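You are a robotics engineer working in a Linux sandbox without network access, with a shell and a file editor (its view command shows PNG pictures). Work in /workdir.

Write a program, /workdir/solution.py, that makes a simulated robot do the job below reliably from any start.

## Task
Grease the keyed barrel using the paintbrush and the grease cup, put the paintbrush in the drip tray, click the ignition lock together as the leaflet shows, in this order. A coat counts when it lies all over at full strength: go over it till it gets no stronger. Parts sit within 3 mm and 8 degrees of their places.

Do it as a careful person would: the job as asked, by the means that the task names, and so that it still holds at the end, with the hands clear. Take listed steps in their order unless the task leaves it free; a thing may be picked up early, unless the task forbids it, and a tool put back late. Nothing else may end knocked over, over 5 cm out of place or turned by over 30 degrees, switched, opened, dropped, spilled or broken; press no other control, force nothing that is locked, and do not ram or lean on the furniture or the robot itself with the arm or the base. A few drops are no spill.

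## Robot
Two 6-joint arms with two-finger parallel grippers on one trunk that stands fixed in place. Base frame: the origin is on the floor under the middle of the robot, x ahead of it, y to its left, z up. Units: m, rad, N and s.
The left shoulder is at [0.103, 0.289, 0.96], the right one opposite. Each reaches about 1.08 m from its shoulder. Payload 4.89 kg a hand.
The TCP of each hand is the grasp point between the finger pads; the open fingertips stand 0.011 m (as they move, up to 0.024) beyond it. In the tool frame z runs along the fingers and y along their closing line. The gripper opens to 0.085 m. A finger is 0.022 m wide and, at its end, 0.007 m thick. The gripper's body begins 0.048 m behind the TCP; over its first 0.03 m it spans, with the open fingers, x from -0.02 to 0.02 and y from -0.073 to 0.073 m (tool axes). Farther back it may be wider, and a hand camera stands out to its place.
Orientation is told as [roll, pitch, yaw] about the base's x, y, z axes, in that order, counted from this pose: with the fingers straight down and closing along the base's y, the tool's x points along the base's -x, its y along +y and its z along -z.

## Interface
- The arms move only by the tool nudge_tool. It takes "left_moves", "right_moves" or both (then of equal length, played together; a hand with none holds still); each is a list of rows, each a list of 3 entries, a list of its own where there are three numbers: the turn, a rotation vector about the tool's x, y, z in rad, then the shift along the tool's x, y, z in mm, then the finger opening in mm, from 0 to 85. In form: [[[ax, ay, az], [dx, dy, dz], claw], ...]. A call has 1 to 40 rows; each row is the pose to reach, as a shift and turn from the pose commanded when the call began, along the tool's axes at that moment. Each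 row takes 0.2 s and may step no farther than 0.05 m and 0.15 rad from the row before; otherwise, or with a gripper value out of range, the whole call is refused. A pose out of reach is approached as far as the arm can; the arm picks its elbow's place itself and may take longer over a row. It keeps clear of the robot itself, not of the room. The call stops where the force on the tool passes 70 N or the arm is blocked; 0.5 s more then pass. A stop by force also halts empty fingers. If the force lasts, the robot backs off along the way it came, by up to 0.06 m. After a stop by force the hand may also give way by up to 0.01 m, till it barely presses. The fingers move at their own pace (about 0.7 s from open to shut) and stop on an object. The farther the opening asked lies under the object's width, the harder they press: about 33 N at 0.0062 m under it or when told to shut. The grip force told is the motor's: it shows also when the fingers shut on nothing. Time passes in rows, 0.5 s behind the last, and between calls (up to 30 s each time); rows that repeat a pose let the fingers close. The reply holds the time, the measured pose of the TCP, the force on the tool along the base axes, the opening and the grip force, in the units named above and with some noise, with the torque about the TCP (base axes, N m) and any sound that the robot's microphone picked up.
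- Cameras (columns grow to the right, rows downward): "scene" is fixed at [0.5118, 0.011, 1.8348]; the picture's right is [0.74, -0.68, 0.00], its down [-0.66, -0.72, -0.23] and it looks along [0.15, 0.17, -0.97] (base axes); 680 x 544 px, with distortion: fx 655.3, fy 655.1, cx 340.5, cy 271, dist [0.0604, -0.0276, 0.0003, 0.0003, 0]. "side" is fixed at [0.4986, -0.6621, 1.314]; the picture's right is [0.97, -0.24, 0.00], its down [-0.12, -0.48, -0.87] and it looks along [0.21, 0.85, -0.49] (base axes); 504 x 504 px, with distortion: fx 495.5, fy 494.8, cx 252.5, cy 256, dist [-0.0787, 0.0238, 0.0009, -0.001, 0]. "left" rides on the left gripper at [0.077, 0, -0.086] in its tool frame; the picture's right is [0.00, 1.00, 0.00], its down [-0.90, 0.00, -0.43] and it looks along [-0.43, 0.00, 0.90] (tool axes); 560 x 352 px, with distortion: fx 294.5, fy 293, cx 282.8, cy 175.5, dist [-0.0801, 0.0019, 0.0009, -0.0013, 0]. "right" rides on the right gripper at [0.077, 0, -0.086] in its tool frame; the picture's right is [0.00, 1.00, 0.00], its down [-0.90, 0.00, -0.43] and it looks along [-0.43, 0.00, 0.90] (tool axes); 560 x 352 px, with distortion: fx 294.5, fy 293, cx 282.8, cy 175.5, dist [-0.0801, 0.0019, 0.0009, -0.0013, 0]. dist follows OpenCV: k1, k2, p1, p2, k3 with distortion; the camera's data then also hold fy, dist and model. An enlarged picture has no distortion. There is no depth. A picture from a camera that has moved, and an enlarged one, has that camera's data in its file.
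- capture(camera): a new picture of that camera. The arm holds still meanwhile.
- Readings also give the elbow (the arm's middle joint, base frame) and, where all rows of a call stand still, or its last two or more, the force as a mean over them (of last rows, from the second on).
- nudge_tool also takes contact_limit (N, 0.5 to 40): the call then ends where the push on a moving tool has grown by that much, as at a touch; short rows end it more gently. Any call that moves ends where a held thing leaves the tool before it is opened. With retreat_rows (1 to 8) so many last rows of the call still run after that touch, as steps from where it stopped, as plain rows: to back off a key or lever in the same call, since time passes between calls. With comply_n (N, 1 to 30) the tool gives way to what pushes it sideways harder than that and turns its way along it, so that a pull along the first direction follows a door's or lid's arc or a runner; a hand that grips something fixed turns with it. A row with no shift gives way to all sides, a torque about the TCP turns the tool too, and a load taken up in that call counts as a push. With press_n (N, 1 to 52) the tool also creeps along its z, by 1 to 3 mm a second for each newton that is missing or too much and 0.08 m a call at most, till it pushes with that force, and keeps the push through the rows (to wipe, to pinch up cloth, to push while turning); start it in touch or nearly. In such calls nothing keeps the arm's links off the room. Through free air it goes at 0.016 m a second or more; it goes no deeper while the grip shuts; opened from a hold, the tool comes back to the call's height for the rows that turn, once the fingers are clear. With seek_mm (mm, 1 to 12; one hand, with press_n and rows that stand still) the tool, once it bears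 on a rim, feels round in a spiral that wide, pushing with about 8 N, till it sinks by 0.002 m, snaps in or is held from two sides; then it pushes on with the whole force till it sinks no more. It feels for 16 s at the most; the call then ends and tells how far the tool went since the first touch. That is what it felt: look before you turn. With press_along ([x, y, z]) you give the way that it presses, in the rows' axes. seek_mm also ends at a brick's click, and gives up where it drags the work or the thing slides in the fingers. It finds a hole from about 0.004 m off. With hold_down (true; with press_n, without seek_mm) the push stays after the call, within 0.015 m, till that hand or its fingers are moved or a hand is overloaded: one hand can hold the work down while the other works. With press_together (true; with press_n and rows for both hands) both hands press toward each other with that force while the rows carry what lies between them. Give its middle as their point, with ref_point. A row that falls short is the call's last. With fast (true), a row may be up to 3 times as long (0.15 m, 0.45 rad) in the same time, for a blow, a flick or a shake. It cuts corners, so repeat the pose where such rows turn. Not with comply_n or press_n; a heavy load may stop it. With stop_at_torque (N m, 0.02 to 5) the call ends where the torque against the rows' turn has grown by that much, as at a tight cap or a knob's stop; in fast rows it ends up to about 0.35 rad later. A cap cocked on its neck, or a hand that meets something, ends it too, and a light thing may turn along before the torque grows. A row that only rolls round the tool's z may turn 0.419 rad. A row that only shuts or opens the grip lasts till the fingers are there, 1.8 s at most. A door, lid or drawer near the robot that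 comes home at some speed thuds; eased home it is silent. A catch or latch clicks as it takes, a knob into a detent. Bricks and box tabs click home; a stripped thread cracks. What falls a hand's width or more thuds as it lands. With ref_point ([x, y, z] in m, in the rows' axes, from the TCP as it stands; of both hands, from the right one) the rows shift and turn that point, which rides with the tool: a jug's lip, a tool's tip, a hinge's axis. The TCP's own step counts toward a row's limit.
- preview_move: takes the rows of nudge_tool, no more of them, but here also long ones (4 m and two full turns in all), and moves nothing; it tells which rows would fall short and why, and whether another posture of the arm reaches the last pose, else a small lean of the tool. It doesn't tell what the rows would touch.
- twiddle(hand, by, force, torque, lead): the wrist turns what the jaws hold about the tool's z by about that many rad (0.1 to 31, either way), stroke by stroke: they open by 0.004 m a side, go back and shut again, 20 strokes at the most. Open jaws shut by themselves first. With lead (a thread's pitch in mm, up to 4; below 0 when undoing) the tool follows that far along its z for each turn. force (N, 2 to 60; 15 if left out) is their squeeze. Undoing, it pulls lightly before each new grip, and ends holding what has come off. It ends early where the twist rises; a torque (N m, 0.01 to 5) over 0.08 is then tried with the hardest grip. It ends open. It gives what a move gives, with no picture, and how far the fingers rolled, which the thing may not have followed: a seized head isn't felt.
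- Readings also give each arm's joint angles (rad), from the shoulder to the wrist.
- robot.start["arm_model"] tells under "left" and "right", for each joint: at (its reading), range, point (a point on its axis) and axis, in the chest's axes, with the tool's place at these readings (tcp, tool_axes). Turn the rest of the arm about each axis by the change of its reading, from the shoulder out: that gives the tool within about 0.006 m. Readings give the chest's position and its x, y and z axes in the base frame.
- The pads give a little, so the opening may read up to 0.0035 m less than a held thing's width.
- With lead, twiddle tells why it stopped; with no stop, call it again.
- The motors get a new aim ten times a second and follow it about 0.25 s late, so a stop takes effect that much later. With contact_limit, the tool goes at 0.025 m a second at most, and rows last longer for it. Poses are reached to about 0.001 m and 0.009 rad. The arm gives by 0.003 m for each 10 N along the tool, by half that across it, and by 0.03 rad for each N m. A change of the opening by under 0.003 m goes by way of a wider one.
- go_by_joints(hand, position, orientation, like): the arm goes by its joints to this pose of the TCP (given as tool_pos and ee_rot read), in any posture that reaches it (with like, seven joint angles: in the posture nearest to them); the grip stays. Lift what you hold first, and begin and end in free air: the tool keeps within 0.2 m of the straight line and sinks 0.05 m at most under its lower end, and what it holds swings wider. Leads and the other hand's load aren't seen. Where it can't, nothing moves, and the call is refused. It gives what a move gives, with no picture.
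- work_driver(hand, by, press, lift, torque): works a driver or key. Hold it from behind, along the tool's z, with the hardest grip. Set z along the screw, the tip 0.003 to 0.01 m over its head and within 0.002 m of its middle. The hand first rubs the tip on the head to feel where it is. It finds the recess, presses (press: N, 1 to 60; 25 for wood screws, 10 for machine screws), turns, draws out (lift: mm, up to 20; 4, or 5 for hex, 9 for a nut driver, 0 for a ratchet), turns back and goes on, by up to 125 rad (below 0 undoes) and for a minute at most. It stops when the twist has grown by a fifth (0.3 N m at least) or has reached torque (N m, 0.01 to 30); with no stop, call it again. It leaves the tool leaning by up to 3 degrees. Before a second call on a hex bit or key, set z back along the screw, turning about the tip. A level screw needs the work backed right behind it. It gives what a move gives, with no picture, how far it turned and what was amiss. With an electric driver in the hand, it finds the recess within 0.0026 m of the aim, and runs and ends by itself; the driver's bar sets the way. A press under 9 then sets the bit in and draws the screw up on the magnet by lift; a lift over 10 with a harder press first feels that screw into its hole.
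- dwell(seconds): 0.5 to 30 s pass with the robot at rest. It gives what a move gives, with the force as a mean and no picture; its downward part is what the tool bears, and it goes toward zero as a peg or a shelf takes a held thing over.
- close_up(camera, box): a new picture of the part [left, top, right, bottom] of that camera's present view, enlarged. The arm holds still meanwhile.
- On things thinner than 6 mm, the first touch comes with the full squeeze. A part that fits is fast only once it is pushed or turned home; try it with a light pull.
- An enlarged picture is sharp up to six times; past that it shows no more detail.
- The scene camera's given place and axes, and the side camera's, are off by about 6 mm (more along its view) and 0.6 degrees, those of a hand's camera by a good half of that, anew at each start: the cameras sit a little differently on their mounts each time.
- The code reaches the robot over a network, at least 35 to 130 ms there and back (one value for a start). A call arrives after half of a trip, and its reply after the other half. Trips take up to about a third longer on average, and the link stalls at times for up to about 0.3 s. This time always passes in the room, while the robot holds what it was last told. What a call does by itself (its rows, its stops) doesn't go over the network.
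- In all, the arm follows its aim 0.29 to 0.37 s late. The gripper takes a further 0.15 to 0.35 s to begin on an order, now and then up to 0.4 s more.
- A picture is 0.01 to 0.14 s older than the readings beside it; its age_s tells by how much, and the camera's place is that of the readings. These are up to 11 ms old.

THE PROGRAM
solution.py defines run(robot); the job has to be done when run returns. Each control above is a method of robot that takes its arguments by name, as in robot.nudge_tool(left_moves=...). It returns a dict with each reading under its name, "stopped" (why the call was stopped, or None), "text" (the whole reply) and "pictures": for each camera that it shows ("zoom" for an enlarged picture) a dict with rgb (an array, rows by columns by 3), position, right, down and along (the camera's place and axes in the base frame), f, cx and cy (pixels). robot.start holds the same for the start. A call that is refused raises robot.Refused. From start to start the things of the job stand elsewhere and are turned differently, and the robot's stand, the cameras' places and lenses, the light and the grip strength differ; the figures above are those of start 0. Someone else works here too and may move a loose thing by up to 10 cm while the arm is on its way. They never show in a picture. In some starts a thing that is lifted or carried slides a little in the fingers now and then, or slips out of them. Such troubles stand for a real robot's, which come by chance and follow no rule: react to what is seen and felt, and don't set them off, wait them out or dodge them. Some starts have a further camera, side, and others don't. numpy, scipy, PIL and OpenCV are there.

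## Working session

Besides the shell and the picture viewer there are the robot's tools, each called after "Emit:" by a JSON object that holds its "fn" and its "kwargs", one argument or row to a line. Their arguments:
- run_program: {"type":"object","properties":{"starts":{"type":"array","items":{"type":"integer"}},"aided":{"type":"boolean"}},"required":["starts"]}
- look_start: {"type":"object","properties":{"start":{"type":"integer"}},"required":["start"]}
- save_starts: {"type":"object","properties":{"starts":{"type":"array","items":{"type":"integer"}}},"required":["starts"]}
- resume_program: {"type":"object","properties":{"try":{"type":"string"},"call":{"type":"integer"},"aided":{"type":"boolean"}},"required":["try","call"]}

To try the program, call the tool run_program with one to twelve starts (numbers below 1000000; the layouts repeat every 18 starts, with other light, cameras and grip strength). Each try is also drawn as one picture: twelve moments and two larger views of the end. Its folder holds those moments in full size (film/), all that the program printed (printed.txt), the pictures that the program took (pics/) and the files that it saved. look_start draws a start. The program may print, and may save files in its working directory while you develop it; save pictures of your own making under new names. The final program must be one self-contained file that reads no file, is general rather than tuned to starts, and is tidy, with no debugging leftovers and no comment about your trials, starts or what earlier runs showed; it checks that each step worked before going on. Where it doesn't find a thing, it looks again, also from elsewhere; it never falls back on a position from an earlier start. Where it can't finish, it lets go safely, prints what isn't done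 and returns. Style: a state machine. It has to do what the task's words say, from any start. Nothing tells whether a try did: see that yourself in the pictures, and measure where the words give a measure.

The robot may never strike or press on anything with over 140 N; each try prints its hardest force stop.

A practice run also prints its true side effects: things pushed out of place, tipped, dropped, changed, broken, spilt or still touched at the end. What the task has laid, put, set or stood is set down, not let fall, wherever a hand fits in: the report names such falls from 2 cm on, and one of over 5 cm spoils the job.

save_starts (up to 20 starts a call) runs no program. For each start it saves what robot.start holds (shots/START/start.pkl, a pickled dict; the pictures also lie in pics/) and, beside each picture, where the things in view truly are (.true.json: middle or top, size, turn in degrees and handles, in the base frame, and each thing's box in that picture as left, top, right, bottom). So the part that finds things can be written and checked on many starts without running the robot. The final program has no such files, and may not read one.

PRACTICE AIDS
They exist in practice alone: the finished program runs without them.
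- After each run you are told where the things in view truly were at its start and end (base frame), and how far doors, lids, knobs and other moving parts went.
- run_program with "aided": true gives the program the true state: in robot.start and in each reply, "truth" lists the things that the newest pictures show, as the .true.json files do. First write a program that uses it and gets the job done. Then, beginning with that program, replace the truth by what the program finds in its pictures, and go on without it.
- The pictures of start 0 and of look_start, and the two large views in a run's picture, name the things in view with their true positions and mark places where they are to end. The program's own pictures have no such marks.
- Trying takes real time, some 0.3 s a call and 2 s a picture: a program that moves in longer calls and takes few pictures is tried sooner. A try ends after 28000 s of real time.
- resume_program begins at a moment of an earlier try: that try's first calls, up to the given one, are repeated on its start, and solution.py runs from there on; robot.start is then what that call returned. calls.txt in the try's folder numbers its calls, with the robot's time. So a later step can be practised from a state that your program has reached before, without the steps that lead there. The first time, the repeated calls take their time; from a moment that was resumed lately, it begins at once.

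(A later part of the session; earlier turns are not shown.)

```bash
cd /workdir; cat src/45_rig.py src/50_bench.py src/55_plan.py
```

```text
class Camera:
    """A fixed camera or a hand's camera, used through enlarged pictures."""

    def __init__(self, rig, name, arm=None):
        self.rig, self.name, self.arm = rig, name, arm
        self.lens = rig.robot.start["pictures"][name]
        self.mount = inverse(self.carrier) @ camera_pose(self.lens)
        self.bench_tint = None

    @property
    def carrier(self):
        return self.arm.pose if self.arm else np.eye(4)

    def hand_pose(self, point, distance, axes):
        """The hand pose with these axes that has the point straight ahead of the camera."""
        return frame(point - axes @ carry(self.mount, [0, 0, distance]), axes)

    def look(self, point, half):
        """A view of what lies within half of the point."""
        local = carry(inverse(self.carrier @ self.mount), point)
        flat = local[:2] / max(local[2], 1.0)
        k1, k2 = self.lens.get("dist", (0, 0))[:2]
        r2 = min(flat @ flat, 1.2)
        middle = [self.lens["cx"], self.lens["cy"]] + self.lens["f"] * flat * (1 + k1 * r2 + k2 * r2 ** 2)
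        size = np.array(self.lens["rgb"].shape[1::-1])
        extent = np.clip(half * self.lens["f"] / max(local[2], 1.0) / size[1], 1 / 12, 1 / 2) * size
        middle = np.clip(middle, extent, size - extent)
        box = [int(round(v)) for v in np.r_[middle - extent, middle + extent]]
        picture = self.rig.call("close_up", camera=self.name, box=box)["pictures"]["zoom"]
        return View(picture, self.carrier @ self.mount, norm(local))


class Rig:
    """The robot with its newest readings, its arms and its cameras."""

    def __init__(self, robot):
        self.robot, self.readings = robot, dict(robot.start)
        self.left, self.right = Arm(self, "left"), Arm(self, "right")
        self.arms = (self.left, self.right)
        for arm in self.arms:
            arm.camera = Camera(self, arm.side, arm)
        self.scene = Camera(self, "scene")

    def other(self, arm):
        return self.left if arm is self.right else self.right

    def holder_of(self, thing):
        return next((arm for arm in self.arms if arm.load and arm.load.thing is thing), None)

    def call(self, name, **arguments):
        try:
            reply = getattr(self.robot, name)(**arguments)
        except self.robot.Refused as refusal:
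            raise Trouble(f"{name} was refused: {refusal}") from refusal
        self.readings.update(reply)
        return reply

    def check_loads(self):
        for arm in self.arms:
            if arm.load and arm.opening < 0.5 * arm.load.width:
                thing = arm.load.thing
                thing.last_seen = np.r_[carry(arm.carried, thing.shape.middle)[:2], BENCH_HEIGHT + 20]
                arm.load = None
                raise Trouble(f"the {thing.name} slipped out of the {arm.side} hand")


# ---------------------------------------------------------------- the bench

WORK_AREA = np.array([[-215.0, -255.0], [195.0, 420.0]])
FAR = 12.0


def gaps(points, obstacles):
    """The least distance, up to FAR, from the points to each obstacle."""
    found, columns = [], np.vstack([np.transpose(points), np.ones(len(points))])
    for shape, pose in obstacles:
        local = inverse(pose)[:3] @ columns
        near = local[:, (np.abs(local - shape.middle[:, None]) < (shape.high - shape.middle + FAR)[:, None]).all(axis=0)]
        found.append(min(FAR, shape.distance(near.T).min()) if near.size else FAR)
    return np.array(found or [FAR])


def tilt_of(pose):
    return angle_between(pose[:3, 2], UP)


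class Bench:
    """What is known about the bench and the things on it."""

    def __init__(self):
        self.nest = None
        self.parts = lock_parts()
        self.barrel = self.parts[-1]
        self.cup, self.tray, self.brush = grease_kit()
        self.things = [self.cup, self.tray, self.brush, *self.parts]
        self.fitted = []

    def at(self, x, y, z=0.0):
        return carry(self.nest, (x, y, z))

    def grid(self, low, high, pitch):
        return np.array([self.at(x, y) for x in np.arange(low[0], high[0], pitch)
                         for y in np.arange(low[1], high[1], pitch)])

    def fixtures(self):
        return [(shape, self.nest) for shape in (TABLE, *FIXTURES)]

    def loose(self, *without):
        return [thing for thing in self.things if thing.pose is not None and thing not in without]

    def obstacles(self, *without):
        keep_out = [(BACKDROP, self.nest @ BACKDROP_AT), (NEXT_STATION, self.nest)]
        return self.fixtures() + keep_out + [(thing.shape, thing.pose) for thing in self.loose(*without)]

    def screens(self, point, *without):
        """What stands near enough to the point to hide something there."""
        return [(thing.shape, thing.pose) for thing in self.loose(self.tray, *without)
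                if norm(thing.middle - point) < thing.shape.radius + 45]

    def rested(self, thing, pose, way):
        """The pose moved along the upward way till the thing just lies on what is under it."""
        supports = self.fixtures() + [(t.shape, t.pose) for t in (self.tray,) if t.pose is not None and t is not thing]
        pose = shifted(pose, 24 * way / way[2])
        for _ in range(8):
            pose = shifted(pose, -way * gaps(carry(pose, thing.points), supports).min())
        return pose

    def oddness(self, thing, pose):
        """How far the thing would sink into something at this pose, or float over everything."""
        others = [(other.shape, other.pose) for other in self.loose(thing, *self.clashes(thing, pose))]
        return abs(gaps(carry(pose, thing.points), self.fixtures() + others).min())

    def clashes(self, thing, pose):
        """The other things that are believed to be just where the thing would be at this pose."""
        middle = carry(pose, thing.shape.middle)
        return [other for other in self.loose(thing, self.tray, *self.fitted) if norm(other.middle - middle) < 12
                or thing.shape.distance(carry(inverse(pose), [other.middle]))[0] < 0]

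    def bench_tint(self, view, nest):
        bare = carry(nest, [(x, y, 0) for x in (-98, -92, -86) for y in range(-200, 400, 4)])
        return np.median(tint(view.colours(bare[view.shows(bare)])), axis=0)

    def mask(self, view, thing):
        """How far each pixel counts in a search for the thing: not beyond the work area, and little on other things."""
        (x0, y0), (x1, y1) = WORK_AREA
        areas = [([self.at(x0, y0), self.at(x1, y0), self.at(x1, y1), self.at(x0, y1)], 1.0),
                 ([self.at(85, 300), self.at(x1, 300), self.at(x1, y1), self.at(85, y1)], 0.3)]
        areas += [(carry(other.pose, other.points), 0.3) for other in self.loose(thing, self.tray)]
        mask = np.zeros(view.rgb.shape[:2], np.float32)
        for points, value in areas:
            cv2.fillConvexPoly(mask, cv2.convexHull(view.project(points).astype(np.int32)), value)
        return mask

    def likeness(self, view, thing):
        """How like the thing's colour each pixel is."""
        tints = tint(cv2.GaussianBlur(view.rgb, (0, 0), 1)) - self.bench_tint(view, self.nest)
        off = (tints - thing.colour) / thing.spread
        return (self.mask(view, thing) / (1 + np.sum(off ** 2, axis=2) ** 2)).astype(np.float32)

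    def scan(self, view, thing, tilts):
        """Where the thing may be in a view of the whole work area, the likeliest first."""
        shape, likeness, tried = thing.shape, self.likeness(view, thing), []
        size = np.ptp(WORK_AREA, axis=0)
        cell = size / ((3, 4) if shape.high[2] < 60 and shape.radius < 100 else (1, 1))
        for attitude in thing.attitudes(tilts, 90 * DEG, 7 if shape.radius > 100 else 10):
            lift = 4 - ((shape.body - shape.middle) @ attitude[2]).min()
            for x, y in itertools.product(*(np.arange(*span) for span in zip(WORK_AREA[0] + cell / 2, WORK_AREA[1], cell))):
                guess = thing.placed(self.at(x, y, lift), attitude)
                tried.append(view.search(shape, guess, max(cell) / 2, 2.0, likeness))
        spots = []
        for pose, _ in sorted(tried, key=lambda entry: -entry[1]):
            near = sum(norm(carry(pose, shape.middle) - carry(spot, shape.middle)) < 20 for spot in spots)
            if near < 2 and len(spots) < 10:
                spots.append(pose)
        found = []
        for pose in spots:
            pose = self.rested(thing, pose, unit(view.eye - carry(pose, shape.middle)))
            prior = stiffness(4, 0.2 if thing in self.parts else 0.003, 0.2, height=1)
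            pose = fit(shape, pose, [view], prior, shape.pitch * np.array([3, 2.3, 1.5, 1]))
            found.append(view.search(shape, pose, 0, likeness=likeness))
        return [pose for pose, score in sorted(found, key=lambda entry: -entry[1]) if score > 0.04]

    def free_spots(self, thing, count=2):
        """Flat places, well apart, where the thing can stand clear of the others and of the nest."""
        others = np.vstack([carry(other.pose, other.points[::4]) for other in self.loose(thing)])

        def merit(point):
            room = min(np.linalg.norm((others - point)[:, :2], axis=1).min(), norm(point - self.at(0, 0)) - 35)
            return min(room, 85) - 0.08 * norm(point - self.at(-50, 120))

        chosen = []
        rim = np.array([min(thing.shape.radius + 4, 34) * level(angle) for angle in ANY_YAW[::3]] + [np.zeros(3)])
        for point in sorted(self.grid((-155, 40), (70, 330), 15), key=merit, reverse=True):
            if len(chosen) < count and all(norm(point - other) > 55 for other in chosen):
                heights = [10 - gaps([place + 10 * UP], self.fixtures()).min() for place in point + rim]
                if np.ptp(heights) < 0.5:
                    chosen.append(point + heights[0] * UP)
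        return chosen

    def twist(self, part):
        """By how much a part is turned from the way that the leaflet shows."""
        yaw = bearing(self.nest[:3, :3].T @ part.pose[:3, 0])
        return (yaw + part.period / 2) % part.period - part.period / 2 if part.period else 0.0

    def seated(self, part, depth=1.8):
        """Whether a part is in its place, turned rightly, and down to within this depth."""
        if part.pose is None:
            return False
        off = part.pose[:3, 3] - self.at(0, 0, part.seat)
        upright = tilt_of(part.pose) < 6 * DEG and abs(self.twist(part)) < 7 * DEG
        return upright and norm(off[:2]) < 2.6 and -2 < off[2] < depth

    def holds(self, part):
        return part in self.fitted and self.seated(part)

    def brush_in_tray(self):
        if self.brush.pose is None or self.tray.pose is None:
            return False
        local = carry(inverse(self.tray.pose) @ self.brush.pose, [(0, 0, 0), (0, 0, BRUSH.high[2])])
        return bool(np.all(np.abs(local) < (27, 148, 14)))

# ---------------------------------------------------------------- planning grasps

PLAY = 8.0          # the fingers open by this much more than the width that they are to hold
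HOVER = 42.0        # the hand waits this far above its grasp
MOST_LEAN = 66 * DEG
LEANS = DEG * np.array([0, 7, -7, 15, -15] + [sign * a for a in range(25, 125, 10) for sign in (1, -1)])


@dataclass
class Stance:
    """A hand's pose on a grip, in the thing's frame and before its yaw about the thing's axis."""
    grip: Grip
    lean: float
    pose: np.ndarray
    cost: float


@dataclass
class Plan:
    arm: Arm
    width: float
    grasp: np.ndarray   # the hand's pose at the thing
    goal: np.ndarray    # the thing's pose when it is put down
    cost: float


def stances(grips, leans, depths=(2, 4, 6.5, 10)):
    """The stances in which the pads cover enough of the grip, the firmest first."""
    found = []
    for grip, lean, share, depth in itertools.product(grips, leans, (0.2, 0.5, 0.8), depths):
        axes = FINGERS_DOWN @ turn([0, lean, 0])
        tips = UP * (grip.low + share * (grip.high - grip.low)) + depth * axes[:, 2]
        on_pad = (np.outer(np.arange(grip.low + 0.25, grip.high, 0.5), UP) - tips) @ axes
        covered = 0.5 * np.sum((np.abs(on_pad[:, 0]) < 10) & (on_pad[:, 2] < -0.7))
        if covered >= 4:
            cost = grip.cost + 0.8 * abs(math.sin(lean)) + max(0, 14 - covered) / 5 + max(0, 5 - depth) * abs(lean) / 4
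            found.append(Stance(grip, lean, frame(tips - tip_length(grip.width) * axes[:, 2], axes), cost))
    return sorted(found, key=lambda stance: stance.cost)


@lru_cache(maxsize=None)
def hand_points(width):
    """Points on a hand that is about to close on this width."""
    shut = hand_shape(width).samples[:, :3]
    return np.vstack([hand_shape(width + PLAY).samples[::2, :3], shut[shut[:, 2] > 18]])


def way_out(hand):
    """The steepest way up along the faces of the pads."""
    return unit(UP - hand[:3, 1] * hand[2, 1])


def arm_points(arm, hand, points):
    """Points of the hand and its load, and the sides of the wrist that face the bench and the leaflet."""
    joints = arm.joints(hand)
    return np.vstack([carry(hand, points), joints - 62 * UP, joints + 62 * unit((1, 0, -0.6))])


def strain(arm, hand, width, obstacles):
    """How awkward a hand pose is to reach and how tight it is there; infinite if it will not do."""
    if -hand[2, 2] < math.cos(MOST_LEAN):
        return np.inf
    hover = shifted(hand, HOVER * way_out(hand))
    spare, roll = min(arm.spare(hand), arm.spare(hover)), abs(arm.roll(hand))
    if spare < REACH_SPARE or roll > ROLL_RANGE - 10 * DEG:
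        return np.inf
    points = arm_points(arm, hand, hand_points(width))
    clear = gaps(points, obstacles)
    if clear.min() < 0.8 or gaps(points + 16 * way_out(hand), obstacles).min() < 0.8:
        return np.inf
    return 3 * np.sum(np.maximum(0, 1 - clear / 6) ** 2) + max(0, 25 - spare) / 25 + 0.08 * roll + 1 + hand[2, 2]


def landing(arm, seat, width, goals, obstacles):
    """The least awkward hand pose that brings a thing, seated so in the hand, to one of the goals."""
    best, unseat = (np.inf, None), inverse(seat)
    for cost, goal in goals:
        if cost < best[0] - 0.3:
            hand = goal @ unseat
            best = min(best, (cost + strain(arm, hand, width, obstacles), hand), key=lambda entry: entry[0])
    return best


def plan_move(thing, goals, any_yaw, choices, arms, obstacles):
    """The best way to take the thing to one of the goals, which are pairs of cost and pose; or None.

    With any_yaw, the thing may arrive turned about its own axis.
    """
    best, loosest = None, np.inf
    for stance in choices:
        if stance.cost > loosest:
            break
        width, landings = stance.grip.width, {}
        for arm, yaw in itertools.product(arms, stance.grip.yaws):
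            hold, key = frame(R=spin(yaw)) @ stance.pose, (arm, None if any_yaw else yaw)
            grasp = thing.pose @ hold
            if stance.cost + landings.get(key, [0])[0] >= (best.cost if best else np.inf):
                continue
            cost = stance.cost + strain(arm, grasp, width, obstacles)
            if cost == np.inf or thing.shape.distance(carry(hold, hand_shape(width + 4).samples[:, :3])).min() < 1:
                continue
            if key not in landings:
                landings[key] = landing(arm, inverse(stance.pose if any_yaw else hold), width, goals, obstacles)
            cost += landings[key][0]
            if cost < (best.cost if best else np.inf):
                best = Plan(arm, width, grasp, landings[key][1] @ inverse(hold), cost)
                loosest = min(loosest, cost - 0.2, stance.cost + max(0.8, cost / 3))
    return best


class Planner:
    """Chooses the goals for a thing and finds the grasp that takes it there."""

    def __init__(self, rig, bench):
        self.rig, self.bench = rig, bench

    def seat_goals(self, part):
        yaws = np.arange(0, 359 * DEG, part.period) if part.period else ANY_YAW
        return [(0.0, self.bench.nest @ frame(part.seat * UP, spin(yaw))) for yaw in yaws]

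    def spot_goals(self, part, attitudes):
        """The free places with each of the attitudes, which are pairs of cost and turn."""
        return [(0.3 * rank + cost, frame(spot - (part.points @ attitude[2]).min() * UP, attitude))
                for rank, spot in enumerate(self.bench.free_spots(part)) for cost, attitude in attitudes]

    def standing_goals(self, part):
        """Upright on a free place; a round part is squat, and rights itself from a slant."""
        slants = (0,) if part.period else (0, 22 * DEG, -22 * DEG)
        return self.spot_goals(part, [(2 * abs(slant), spin(yaw) @ turn([0, slant, 0]))
                                      for slant in slants for yaw in ANY_YAW[::3]])

    def lying_goals(self, part):
        """On its side with its top towards the robot, from where a hand can stand it up."""
        axis = part.pose[:3, 2]
        headings = [bearing(axis)] if abs(axis[2]) < 0.7 else bearing(part.pose[:3, 0]) + ANY_YAW[::6]
        return self.spot_goals(part, [
            (abs(off), spin(np.pi + off - heading) @ swing(axis, level(heading)) @ part.pose[:3, :3])
            for heading in headings for off in (0, 35 * DEG, -35 * DEG)])

    def brush_goals(self, pose, lifts):
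        """The brush over a pose, rolled any way and lifted a little, as the fingers need room under it."""
        return [(0.2 * lift, shifted(pose, lift * UP) @ frame(R=spin(yaw))) for lift in lifts for yaw in ANY_YAW]

    def rest_goals(self):
        return self.brush_goals(self.bench.nest @ BRUSH_ON_REST, (0,))

    def tray_goals(self):
        brush, floor = self.bench.brush, carry(self.bench.tray.pose, (0, 0, 8.4))
        poses = [brush.placed(floor, self.bench.tray.pose[:3, :3] @ turn([end, 0, 0])) for end in (LYING, -LYING)]
        return [goal for pose in poses for goal in self.brush_goals(pose, (3, 7, 10, 13, 16))]

    def to_seat(self, part, *without):
        goals = self.seat_goals(part)
        loose = [(other.shape, other.pose) for other in self.bench.loose(part, *self.bench.fitted, *without)]
        if gaps(carry(goals[0][1], part.points), loose).min() < 4:
            return None
        return plan_move(part, goals, not part.period, stances(part.grips, LEANS[:7]), self.rig.arms,
                         self.bench.obstacles(part, *without))

    def to_spot(self, part, *without):
        """To a free place, upright if that can be done at once and else on its side."""
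        choices, obstacles = stances(part.grips, LEANS), self.bench.obstacles(part, *without)
        plan = plan_move(part, self.standing_goals(part), True, choices, self.rig.arms, obstacles)
        if plan is None and tilt_of(part.pose) > 50 * DEG:
            plan = plan_move(part, self.lying_goals(part), False, choices, self.rig.arms, obstacles)
        return plan

    def to_hold(self, barrel, *without):
        """The barrel by the flats of its key, in line with the left hand."""
        return plan_move(barrel, self.standing_goals(barrel), True, stances([KEY_FLATS], LEANS[:1]), [self.rig.left],
                         self.bench.obstacles(barrel, *without))

    def to_paint(self, brush, *without):
        """The brush deep in the right hand, slanting forward like a pen."""
        return plan_move(brush, self.tray_goals(), True, stances([HANDLE], [60 * DEG], [9]), [self.rig.right],
                         self.bench.obstacles(brush, *without))

    def to_rest(self, brush, *without):
        return self.lay_brush(self.rest_goals(), without)

    def to_tray(self, brush, *without):
        return self.lay_brush(self.tray_goals(), without)

    def lay_brush(self, goals, without):
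        brush, choices = self.bench.brush, stances([HANDLE, HANDLE_MIDDLE], [LYING], (3.0, 6.5))
        return plan_move(brush, goals, True, choices, self.rig.arms, self.bench.obstacles(brush, *without))

    def goal_for(self, arm, goals):
        """The one of the goals that suits what the hand holds."""
        hand = landing(arm, arm.load.seat, arm.load.width, goals, self.bench.obstacles())[1]
        if hand is None:
            raise Trouble(f"there is no room to put down the {arm.load.thing.name}")
        return hand @ arm.load.seat

    def in_the_way(self, thing, planner):
        """A loose part near the thing or near the nest without which the planner finds a way; or None."""
        def distance(other):
            return min(thing.shape.distance(carry(inverse(thing.pose), [other.middle]))[0],
                       norm(other.middle - self.bench.at(0, 0)))

        others = [part for part in self.bench.loose(thing, *self.bench.fitted) if part in self.bench.parts]
        others = sorted((other for other in others if distance(other) < 90), key=distance)
        for count in range(1, len(others) + 1):
            if planner(thing, *others[:count]):
                return others[count - 1]
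        return None
```

```bash
cd /workdir; cat src/60_pilot.py src/65_eyes.py src/70_hands.py
```

```text
# ---------------------------------------------------------------- moving about

class Pilot:
    """Takes the hands from place to place over the things on the bench."""

    def __init__(self, rig, bench):
        self.rig, self.bench = rig, bench

    @staticmethod
    def outline(arm):
        """Points of the hand and of what it holds, in the tool's frame."""
        if arm.load is None:
            return hand_shape(arm.jaw).samples[::2, :3]
        return np.vstack([hand_shape(arm.load.width).samples[::2, :3], carry(arm.load.seat, arm.load.thing.points)])

    def clearance(self, arm, poses):
        points, obstacles = self.outline(arm), self.bench.obstacles()
        return min(gaps(arm_points(arm, pose, points), obstacles).min() for pose in poses)

    def go(self, arm, goal, jaw=None):
        """Up, across and down to the goal, no higher than the things on the way make it; an empty hand opens so far."""
        if jaw is not None and arm.load is None:
            cramped = gaps(carry(arm.aim, hand_shape(jaw).samples[:, :3]), self.bench.obstacles()).min() < 6
            if cramped and jaw > arm.jaw:
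                arm.move(arm.drawn_in(shifted(arm.aim, 45 * UP)))
            arm.jaw = jaw
        points, other = self.outline(arm), self.rig.other(arm)

        def over(height, step):
            floor = self.bench.nest[2, 3] + height
            return [arm.drawn_in(shifted(pose, UP * max(0, floor - carry(pose, points)[:, 2].min())))
                    for pose in [arm.aim] + arm.steps([goal], step, step / 320)]

        heights = range(40 if arm.load else 80, 161, 20)
        way = over(max(heights, key=lambda h: min(self.clearance(arm, over(h, 25)), FAR - 1) - h / 100), 44)
        if other.load is None and min(arm.room(pose, other) for pose in way + [goal]) < 25:
            self.park(other)
        arm.move(way[0], *way, way[-1], goal, goal, step=49.0)

    def park(self, arm):
        if norm(arm.aim[:3, 3] - arm.rest[:3, 3]) > 10:
            self.go(arm, arm.rest, WIDE)

# ---------------------------------------------------------------- finding things

DEPTH_BIAS = 0.8                # a calibration takes things for this much farther off than they are


class Eyes:
    """Finds the things with the scene camera and measures them with those of the hands."""

    def __init__(self, rig, bench, pilot):
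        self.rig, self.bench, self.pilot = rig, bench, pilot

    def vantage(self, arm, point, yaw, lean=0.0, distance=210):
        """A hand pose for a view of the point from above; the hand leans as far as its reach needs."""
        for lean in np.arange(lean, MOST_LEAN, 4 * DEG):
            axes = hand_axes(arm.heading(point) + yaw * arm.outward, lean, bearing(point - arm.shoulder))
            hand = arm.camera.hand_pose(point, distance, axes)
            hand = shifted(hand, UP * max(0, self.bench.nest[2, 3] + 120 - hand[2, 3]))
            if arm.reaches(hand):
                return hand
        raise Trouble("a place to look at is out of reach")

    def vantages(self, arm, point, distance, screens):
        """Two hand poses, a quarter turn apart, from which little is hidden round the point."""
        around = point + 9 * np.array([level(angle) for angle in ANY_YAW[::3]])
        pairs = [[self.vantage(arm, point, (yaw + more) * DEG, distance=distance) for more in (0, 90)]
                 for yaw in (-60, -25, -95, 10, -130, 40)]

        def merit(pair):
            seen = sum(in_sight(around, carry(hand @ arm.camera.mount, (0, 0, 0)), screens).mean() for hand in pair)
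            return round(2 * seen) if self.pilot.clearance(arm, pair) > 8 else 0

        return max(pairs, key=merit)

    def peer(self, arm, hand, point, half):
        self.pilot.go(arm, hand, WIDE)
        return arm.camera.look(point, half)

    def nearer_arm(self, point):
        return min(self.rig.arms, key=lambda arm: (arm.load is not None, norm(arm.shoulder - point)))

    def find_station(self):
        """The nest's pose, roughly, from the whole scene picture."""
        middle, extent = np.array([750, 50, BENCH_HEIGHT]), np.array([480, 680, 0])
        ground = overhead([self.rig.scene.look(middle, np.inf)], middle - extent, middle + extent, middle[2] + 8, 0.7)
        tried = [ground.search(STATION, frame(middle, spin(yaw)), 330) for yaw in np.arange(-30, 31, 1.5) * DEG]
        self.bench.nest, score = max(tried, key=lambda entry: entry[1])
        if score < 0.12:
            raise Trouble("the nest is not to be seen")

    def calibrate(self, arm):
        """Finds how the hand's camera sits on its mount, and returns the nest's pose as that hand sees it."""
        nest, views = self.bench.nest, []
        for yaw, lean in ((-65, 0), (0, 28), (65, 0)):
            point = carry(nest, (0, 0, 10))
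            view = self.peer(arm, self.vantage(arm, point, yaw * DEG, lean * DEG), point, 62 if views else np.inf)
            if not views:
                nest = fit(NEST, view.search(STATION, nest, 45)[0], [view], stiffness(5, 0.003, 0.03))
                arm.camera.bench_tint = self.bench.bench_tint(view, nest)
                view = arm.camera.look(carry(nest, (0, 0, 10)), 62)
            views.append(view)
        mount, nest, score = calibrate(views, arm.camera.mount, nest)
        if score < 0.25:
            raise Trouble(f"the {arm.side} camera does not make out the nest")
        arm.camera.mount = shifted(mount, (0, 0, -DEPTH_BIAS))
        return shifted(nest, DEPTH_BIAS * UP)

    def overview(self):
        """The work area from straight above, brought into line with the nest."""
        for arm in self.rig.arms:
            self.pilot.park(arm)
        nest = self.bench.nest
        tiles = [self.rig.scene.look(self.bench.at(x, y), 165) for x in (-110, 80) for y in (-190, 40, 270)]
        view = overhead(tiles, nest[:2, 3] - (260, 300), nest[:2, 3] + (260, 440), nest[2, 3] + 10, 1.5)
        seen = fit(STATION, view.search(STATION, nest, 40)[0], [view], stiffness(5, 0.0003, 0.03, 8),
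                   (5, 4, 3, 2, 1.5, 1.5))
        view.pose = nest @ inverse(seen) @ view.pose
        return view

    def survey(self):
        """Sees that each loose thing is where it is believed to be, and seeks those that are not."""
        view = self.overview()
        for thing in self.bench.loose(*self.bench.fitted):
            if view.search(thing.shape, thing.pose, 3, likeness=self.bench.likeness(view, thing))[1] < thing.faintest:
                thing.lose()
        for thing in 3 * self.bench.things:
            if thing.pose is None:
                self.seek(thing, view)
        if len(self.bench.loose()) < len(self.bench.things):
            raise Trouble("two things cannot be told apart")

    def scan(self, view, thing, tilts, count):
        if thing is self.bench.barrel:
            band = view.blue_spot(self.bench.nest[2, 3] + 18, self.bench.mask(view, thing))
            if band is not None:
                yield thing.placed(band, np.eye(3))
        yield from self.bench.scan(view, thing, tilts)[:count]

    def places(self, thing, overview):
        """Poses at which a lost thing may be: where it was, where the overview has its like, then from elsewhere."""
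        if overview is None:
            yield thing.placed(thing.last_seen, np.eye(3))
            overview = self.overview()
        yield from self.scan(overview, thing, thing.usual, 4)
        if thing.last_seen is not None and thing in self.bench.parts:
            yield thing.placed(thing.last_seen, np.eye(3))
        yield from self.scan(overview, thing, thing.rare, 3)
        for y in (-170, 0, 170, 340):
            point = self.bench.at(-20, y)
            arm = self.nearer_arm(point)
            view = self.peer(arm, self.vantage(arm, point, 0.0, distance=380), point, np.inf)
            yield from self.scan(view, thing, thing.usual + thing.rare, 2)

    def seek(self, thing, overview=None):
        """Inspects place after place till it is sure of the thing, or has tried enough to trust the likeliest."""
        best, tried = None, []
        for guess in self.places(thing, overview):
            middle = carry(guess, thing.shape.middle)
            if all(norm((middle - other)[:2]) > 12 for other in tried):
                tried.append(middle)
                seen = self.inspect(thing, guess)
                if seen.score > (best.score if best else 0.83 * thing.sure):
                    best = seen
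                if best and (best.score > thing.sure or len(tried) > 5):
                    break
        if best is None:
            raise Trouble(f"the {thing.name} is not to be found")
        for other in self.bench.clashes(thing, best.pose):
            other.lose()
        thing.pose, thing.score = best.pose, best.score

    def inspect(self, thing, guess):
        """A sighting of the thing near a guessed pose, from two close views."""
        point = carry(guess, thing.shape.middle)
        arm, screens = self.nearer_arm(point), self.bench.screens(point, thing)
        views = [self.peer(arm, hand, point, min(thing.shape.radius + 16, 130))
                 for hand in self.vantages(arm, point, 210 if thing in self.bench.parts else 300, screens)]
        return self.identify(thing, guess, views, screens, arm.camera.bench_tint)

    def identify(self, thing, guess, views, screens, bench_tint):
        """The thing's likeliest pose in the views; it scores less if it is odd, and 0 if it is something else."""
        shape, prior = thing.shape, stiffness(4, thing.wobble, 0.25, min(4, 75 * thing.wobble))

        def doubt(pose):
            return 0.04 * max(0, self.bench.oddness(thing, pose) - 2.5)

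        def likeliest(tilts, roll, slack):
            point, radius = carry(guess, shape.middle), max(16, 0.6 * shape.radius)
            if thing is self.bench.barrel and LYING in tilts:
                bands = [view.blue_spot(point[2]) for view in views]
                if all(band is not None for band in bands):
                    point, radius = meeting(views, bands, point), 5
            guesses = [thing.placed(point, turned) for turned in thing.attitudes(tilts, roll, slack)]
            poses = candidates(shape, guesses, views, radius, prior, screens)
            return [Sighting(shape, pose, views, screens, doubt(pose)) for pose in poses]

        if thing in self.bench.parts:
            found = likeliest((UPRIGHT, 25 * DEG), 30 * DEG, 9) + likeliest((INVERTED,), 30 * DEG, 9)
            if max(sighting.score for sighting in found) < thing.sure + 0.05:
                found += likeliest((LYING,), 45 * DEG, 4.5)
            pose = thing.right_way_round(max(found, key=lambda sighting: sighting.evidence).pose, views)
            pose = polish(thing, [pose], views, prior, screens).pose
        else:
            pose = thing.right_way_round(fit(shape, guess, views, prior, screens=screens), views)
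        seen, inside = Sighting(shape, pose, views, screens, doubt(pose)), carry(pose, shape.body)
        colours = np.vstack([tint(view.colours(inside))[view.sees(inside, screens)] for view in views])
        alike = len(colours) and norm((np.median(colours, axis=0) - bench_tint - thing.colour) / thing.spread) < 2.2
        if not alike or any(other.score > seen.score for other in self.bench.clashes(thing, pose)):
            seen.score = 0.0
        return seen

    def screens(self, point, *without):
        """The hands and the things that may hide something near the point."""
        hands = [(hand_shape(round(arm.opening)), arm.pose) for arm in self.rig.arms
                 if norm(arm.pose[:3, 3] - point) < 320]
        held = [(arm.load.thing.shape, arm.carried) for arm in self.rig.arms
                if arm.load and arm.load.thing not in without]
        return hands + held + self.bench.screens(point, *without)

    def refine(self, thing, views, prior, radius=5, least=0.3):
        """Fits a thing that should be about where it is believed to be; it is lost if it is not."""
        screens = self.screens(thing.middle, thing) + [(NEST, self.bench.nest)]
        slid = views[0].search(thing.shape, thing.pose, radius, screens=screens)[0]
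        seen = polish(thing, [thing.pose, slid], views, prior, screens)
        if seen.score < least:
            thing.lose()
            raise Trouble(f"the {thing.name} is no longer where it was")
        thing.pose = seen.pose

    def confirm(self, arm, thing, radius=5):
        """A look at a thing from the hand that is over it."""
        view = arm.camera.look(thing.middle, thing.shape.radius + radius)
        self.refine(thing, [view], stiffness(2, 0.01, 0.05, 0.3), radius)

    def watch(self, arm, point):
        """Brings the other hand's camera to where it sees the point from the side."""
        helper = self.rig.other(arm)
        for distance, side in itertools.product((270, 320), (75, 60, 90, 45, 105, 30, 15)):
            towards = -side * DEG * helper.outward
            hand = helper.camera.hand_pose(point, distance, hand_axes(towards, 35 * DEG, towards))
            if helper.reaches(hand) and helper.room(hand, arm) > 25 and self.pilot.clearance(helper, [hand]) > 8:
                return self.pilot.go(helper, hand, WIDE)
        raise Trouble(f"the {helper.side} hand finds no place to look from")

    def both(self, point, half):
        return [arm.camera.look(point, half) for arm in self.rig.arms]

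    def weigh_up(self, arm, views, radius=5):
        """Measures how the thing sits in the hand."""
        thing, guess = arm.load.thing, arm.carried
        screens = self.screens(carry(guess, thing.shape.middle), thing)
        prior = grip_stiffness(arm.pose, guess)
        slid = candidates(thing.shape, [guess], views, radius, prior, screens)
        seen = polish(thing, [guess, *slid], views, prior, screens)
        if seen.score < 0.2:
            raise Trouble(f"the {thing.name} is not seen in the {arm.side} hand")
        arm.load.seat = inverse(arm.pose) @ seen.pose


# ---------------------------------------------------------------- handling things

DOWN = 3.0      # a part that is this near its place has passed every rim


class Hands:
    """Picks things up, sets them down and fits the parts of the lock."""

    def __init__(self, rig, bench, pilot, eyes, planner):
        self.rig, self.bench, self.pilot, self.eyes, self.planner = rig, bench, pilot, eyes, planner

    def grip(self, thing, plan):
        arm, hold = plan.arm, inverse(thing.pose) @ plan.grasp
        self.pilot.go(arm, shifted(plan.grasp, HOVER * way_out(plan.grasp)), plan.width + PLAY)
        self.eyes.confirm(arm, thing)
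        grasp = thing.pose @ hold
        arm.move(shifted(grasp, HOVER * way_out(grasp)))
        arm.feel(grasp, 4, step=4.0)
        if norm(arm.pose[:3, 3] - grasp[:3, 3]) < 3:
            arm.settle(grasp)
            arm.set_jaw(0)
        if not -3.5 < arm.opening - plan.width < 1.5:
            self.let_go(arm, plan.width)
            thing.lose()
            raise Trouble(f"the {arm.side} hand did not get hold of the {thing.name}")
        missed = carry(inverse(arm.pose), grasp[:3, 3]) * (1, 0, 1)
        arm.load, arm.clicked, thing.pose = Load(thing, shifted(inverse(hold), missed), plan.width), False, None

    def pick(self, thing, plan):
        self.grip(thing, plan)
        self.rise(plan.arm)

    @staticmethod
    def rise(arm):
        arm.move(shifted(arm.aim, HOVER * way_out(arm.aim)), step=14.0)

    def let_go(self, arm, width):
        if arm.load:
            thing = arm.load.thing
            thing.pose, thing.clicked, arm.load = arm.carried, thing.snaps and arm.clicked, None
        arm.set_jaw(width + PLAY)
        self.rise(arm)

    def hover(self, arm, goal):
        """Brings the load to just over its goal."""
        obstacles, points = self.bench.obstacles(), arm.load.thing.points
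        lift = next((h for h in range(8, 70, 2) if gaps(carry(goal, points) + h * UP, obstacles).min() > 7.5), 70)
        hand = goal @ inverse(arm.load.seat)
        self.pilot.go(arm, shifted(hand, (lift + 12) * UP))
        if arm.feel(shifted(hand, lift * UP), 3, step=4.0):
            arm.move(shifted(arm.aim, 8 * UP))
        return lift

    def line_up(self, arm, goal, lift):
        """Puts the load straight over its goal, and returns the hand's pose at the goal."""
        hand = goal @ inverse(arm.load.seat)
        arm.move(shifted(hand, lift * UP), step=10.0)
        arm.settle(shifted(hand, lift * UP))
        return hand

    def put(self, arm, goal):
        """Sets the load down at the goal."""
        thing = arm.load.thing
        lift = self.hover(arm, goal)
        if thing in self.bench.parts and self.rig.other(arm).load is None:
            point = carry(arm.carried, thing.shape.middle)
            self.eyes.watch(arm, point)
            self.eyes.weigh_up(arm, self.eyes.both(point, thing.shape.radius + 10))
        hand = self.line_up(arm, goal, lift)
        arm.feel(shifted(hand, -10 * UP), 1.5, step=1.0)
        self.let_go(arm, arm.load.width)
        if thing in self.bench.parts:
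            thing.lose()
            self.eyes.seek(thing)
        else:
            thing.pose = self.bench.rested(thing, goal, UP)

    def free(self, thing, planner):
        """The planner's way to take the thing; first it is stood up, or rid of its neighbours, if need be."""
        for _ in range(5):
            plan = planner(thing)
            if plan:
                return plan
            moved = self.planner.in_the_way(thing, planner) or thing
            plan = self.planner.to_rest(moved) if moved is self.bench.brush else self.planner.to_spot(moved)
            if plan is None or plan.arm.load:
                break
            self.pick(moved, plan)
            self.put(plan.arm, plan.goal)
        raise Trouble(f"the {thing.name} cannot be taken where it lies")

    def take(self, thing, planner):
        plan = self.free(thing, planner)
        self.pick(thing, plan)
        return plan

    def empty(self):
        """Sets down what the hands hold: the brush on its rest, a part on a free place unless it has clicked home."""
        for arm in reversed(self.rig.arms):
            arm.send([arm.aim] * 3)
            arm.ease()
            if arm.load and arm.clicked:
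                self.let_go(arm, arm.load.width)
            elif arm.load:
                thing = arm.load.thing
                goals = self.planner.rest_goals() if thing is self.bench.brush else self.planner.standing_goals(thing)
                self.put(arm, self.planner.goal_for(arm, goals))

    def lower(self, arm):
        """Lets go of the load on whatever lies under it."""
        if arm.load:
            arm.feel(shifted(arm.aim, (self.bench.nest[2, 3] - arm.aim[2, 3]) * UP), 3, step=4.0)
            self.let_go(arm, arm.load.width)

    def aim_at_mate(self, arm, goal):
        """Measures the held part and the one that is to guide it; returns the goal set onto that."""
        part = arm.load.thing
        point = carry(arm.carried, (0, 0, 0))
        views = self.eyes.both(point, 40)
        self.eyes.weigh_up(arm, views)
        if part.mate is None:
            nest = fit(NEST, self.bench.nest, views, stiffness(1, 0.001, 0.003, 0.3), FINE, self.eyes.screens(point))
            return nest @ inverse(self.bench.nest) @ goal
        mate = self.bench.parts[part.mate]
        self.eyes.refine(mate, views, stiffness(1, 0.01, 0.03, 0.3), radius=0, least=0.18)
        return frame(np.r_[mate.pose[:2, 3], goal[2, 3]], spin(self.bench.twist(mate)) @ goal[:3, :3])

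    def push_home(self, arm, goal, hand):
        """Lowers the held part into its place, pressing as far as need be; tells whether it got there."""
        part = arm.load.thing
        arm.feel(shifted(hand, -3 * UP), 3)
        for force, options in ((20 if part.snaps else 8, {}), (26 if part.snaps else 8, {"seek_mm": 3})):
            if arm.clicked or not part.snaps and arm.carried[2, 3] - goal[2, 3] < DOWN:
                return True
            arm.press(-UP, force, rows=8, **options)
            arm.ease()
            if not arm.clicked:
                self.eyes.weigh_up(arm, self.eyes.both(carry(arm.carried, part.shape.middle), 40))
                if arm.carried[2, 3] - goal[2, 3] < DOWN:
                    return True
        return arm.clicked

    def insert(self, arm, goal):
        part = arm.load.thing
        lift = self.hover(arm, goal)
        self.eyes.watch(arm, carry(arm.carried, (0, 0, 0)))
        for _ in range(3):
            goal = self.aim_at_mate(arm, goal)
            if self.push_home(arm, goal, self.line_up(arm, goal, lift - 4)):
                break
            arm.move(shifted(arm.aim, (goal[2, 3] + lift - arm.carried[2, 3]) * UP), step=5.0)
        else:
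            raise Trouble(f"the {part.name} does not go into its place")
        self.let_go(arm, arm.load.width)
        part.pose = goal
        self.eyes.refine(part, self.eyes.both(part.middle, 40), stiffness(2, 0.05, 0.08, 2))

    def thumb(self, part):
        """Presses on the top of a part that stands in its place but has not clicked."""
        arm = self.eyes.nearer_arm(part.middle)
        top = carry(part.pose, part.shape.high[2] * UP)
        hand = frame(top + tip_length(part.thumbs) * UP, hand_axes(arm.heading(top)))
        self.pilot.go(arm, shifted(hand, 12 * UP), part.thumbs)
        arm.clicked = False
        arm.feel(shifted(hand, -4 * UP), 3)
        arm.press(-UP, 32, rows=8)
        arm.ease()
        part.clicked = arm.clicked
        self.rise(arm)
        part.lose()
        self.eyes.seek(part)
```

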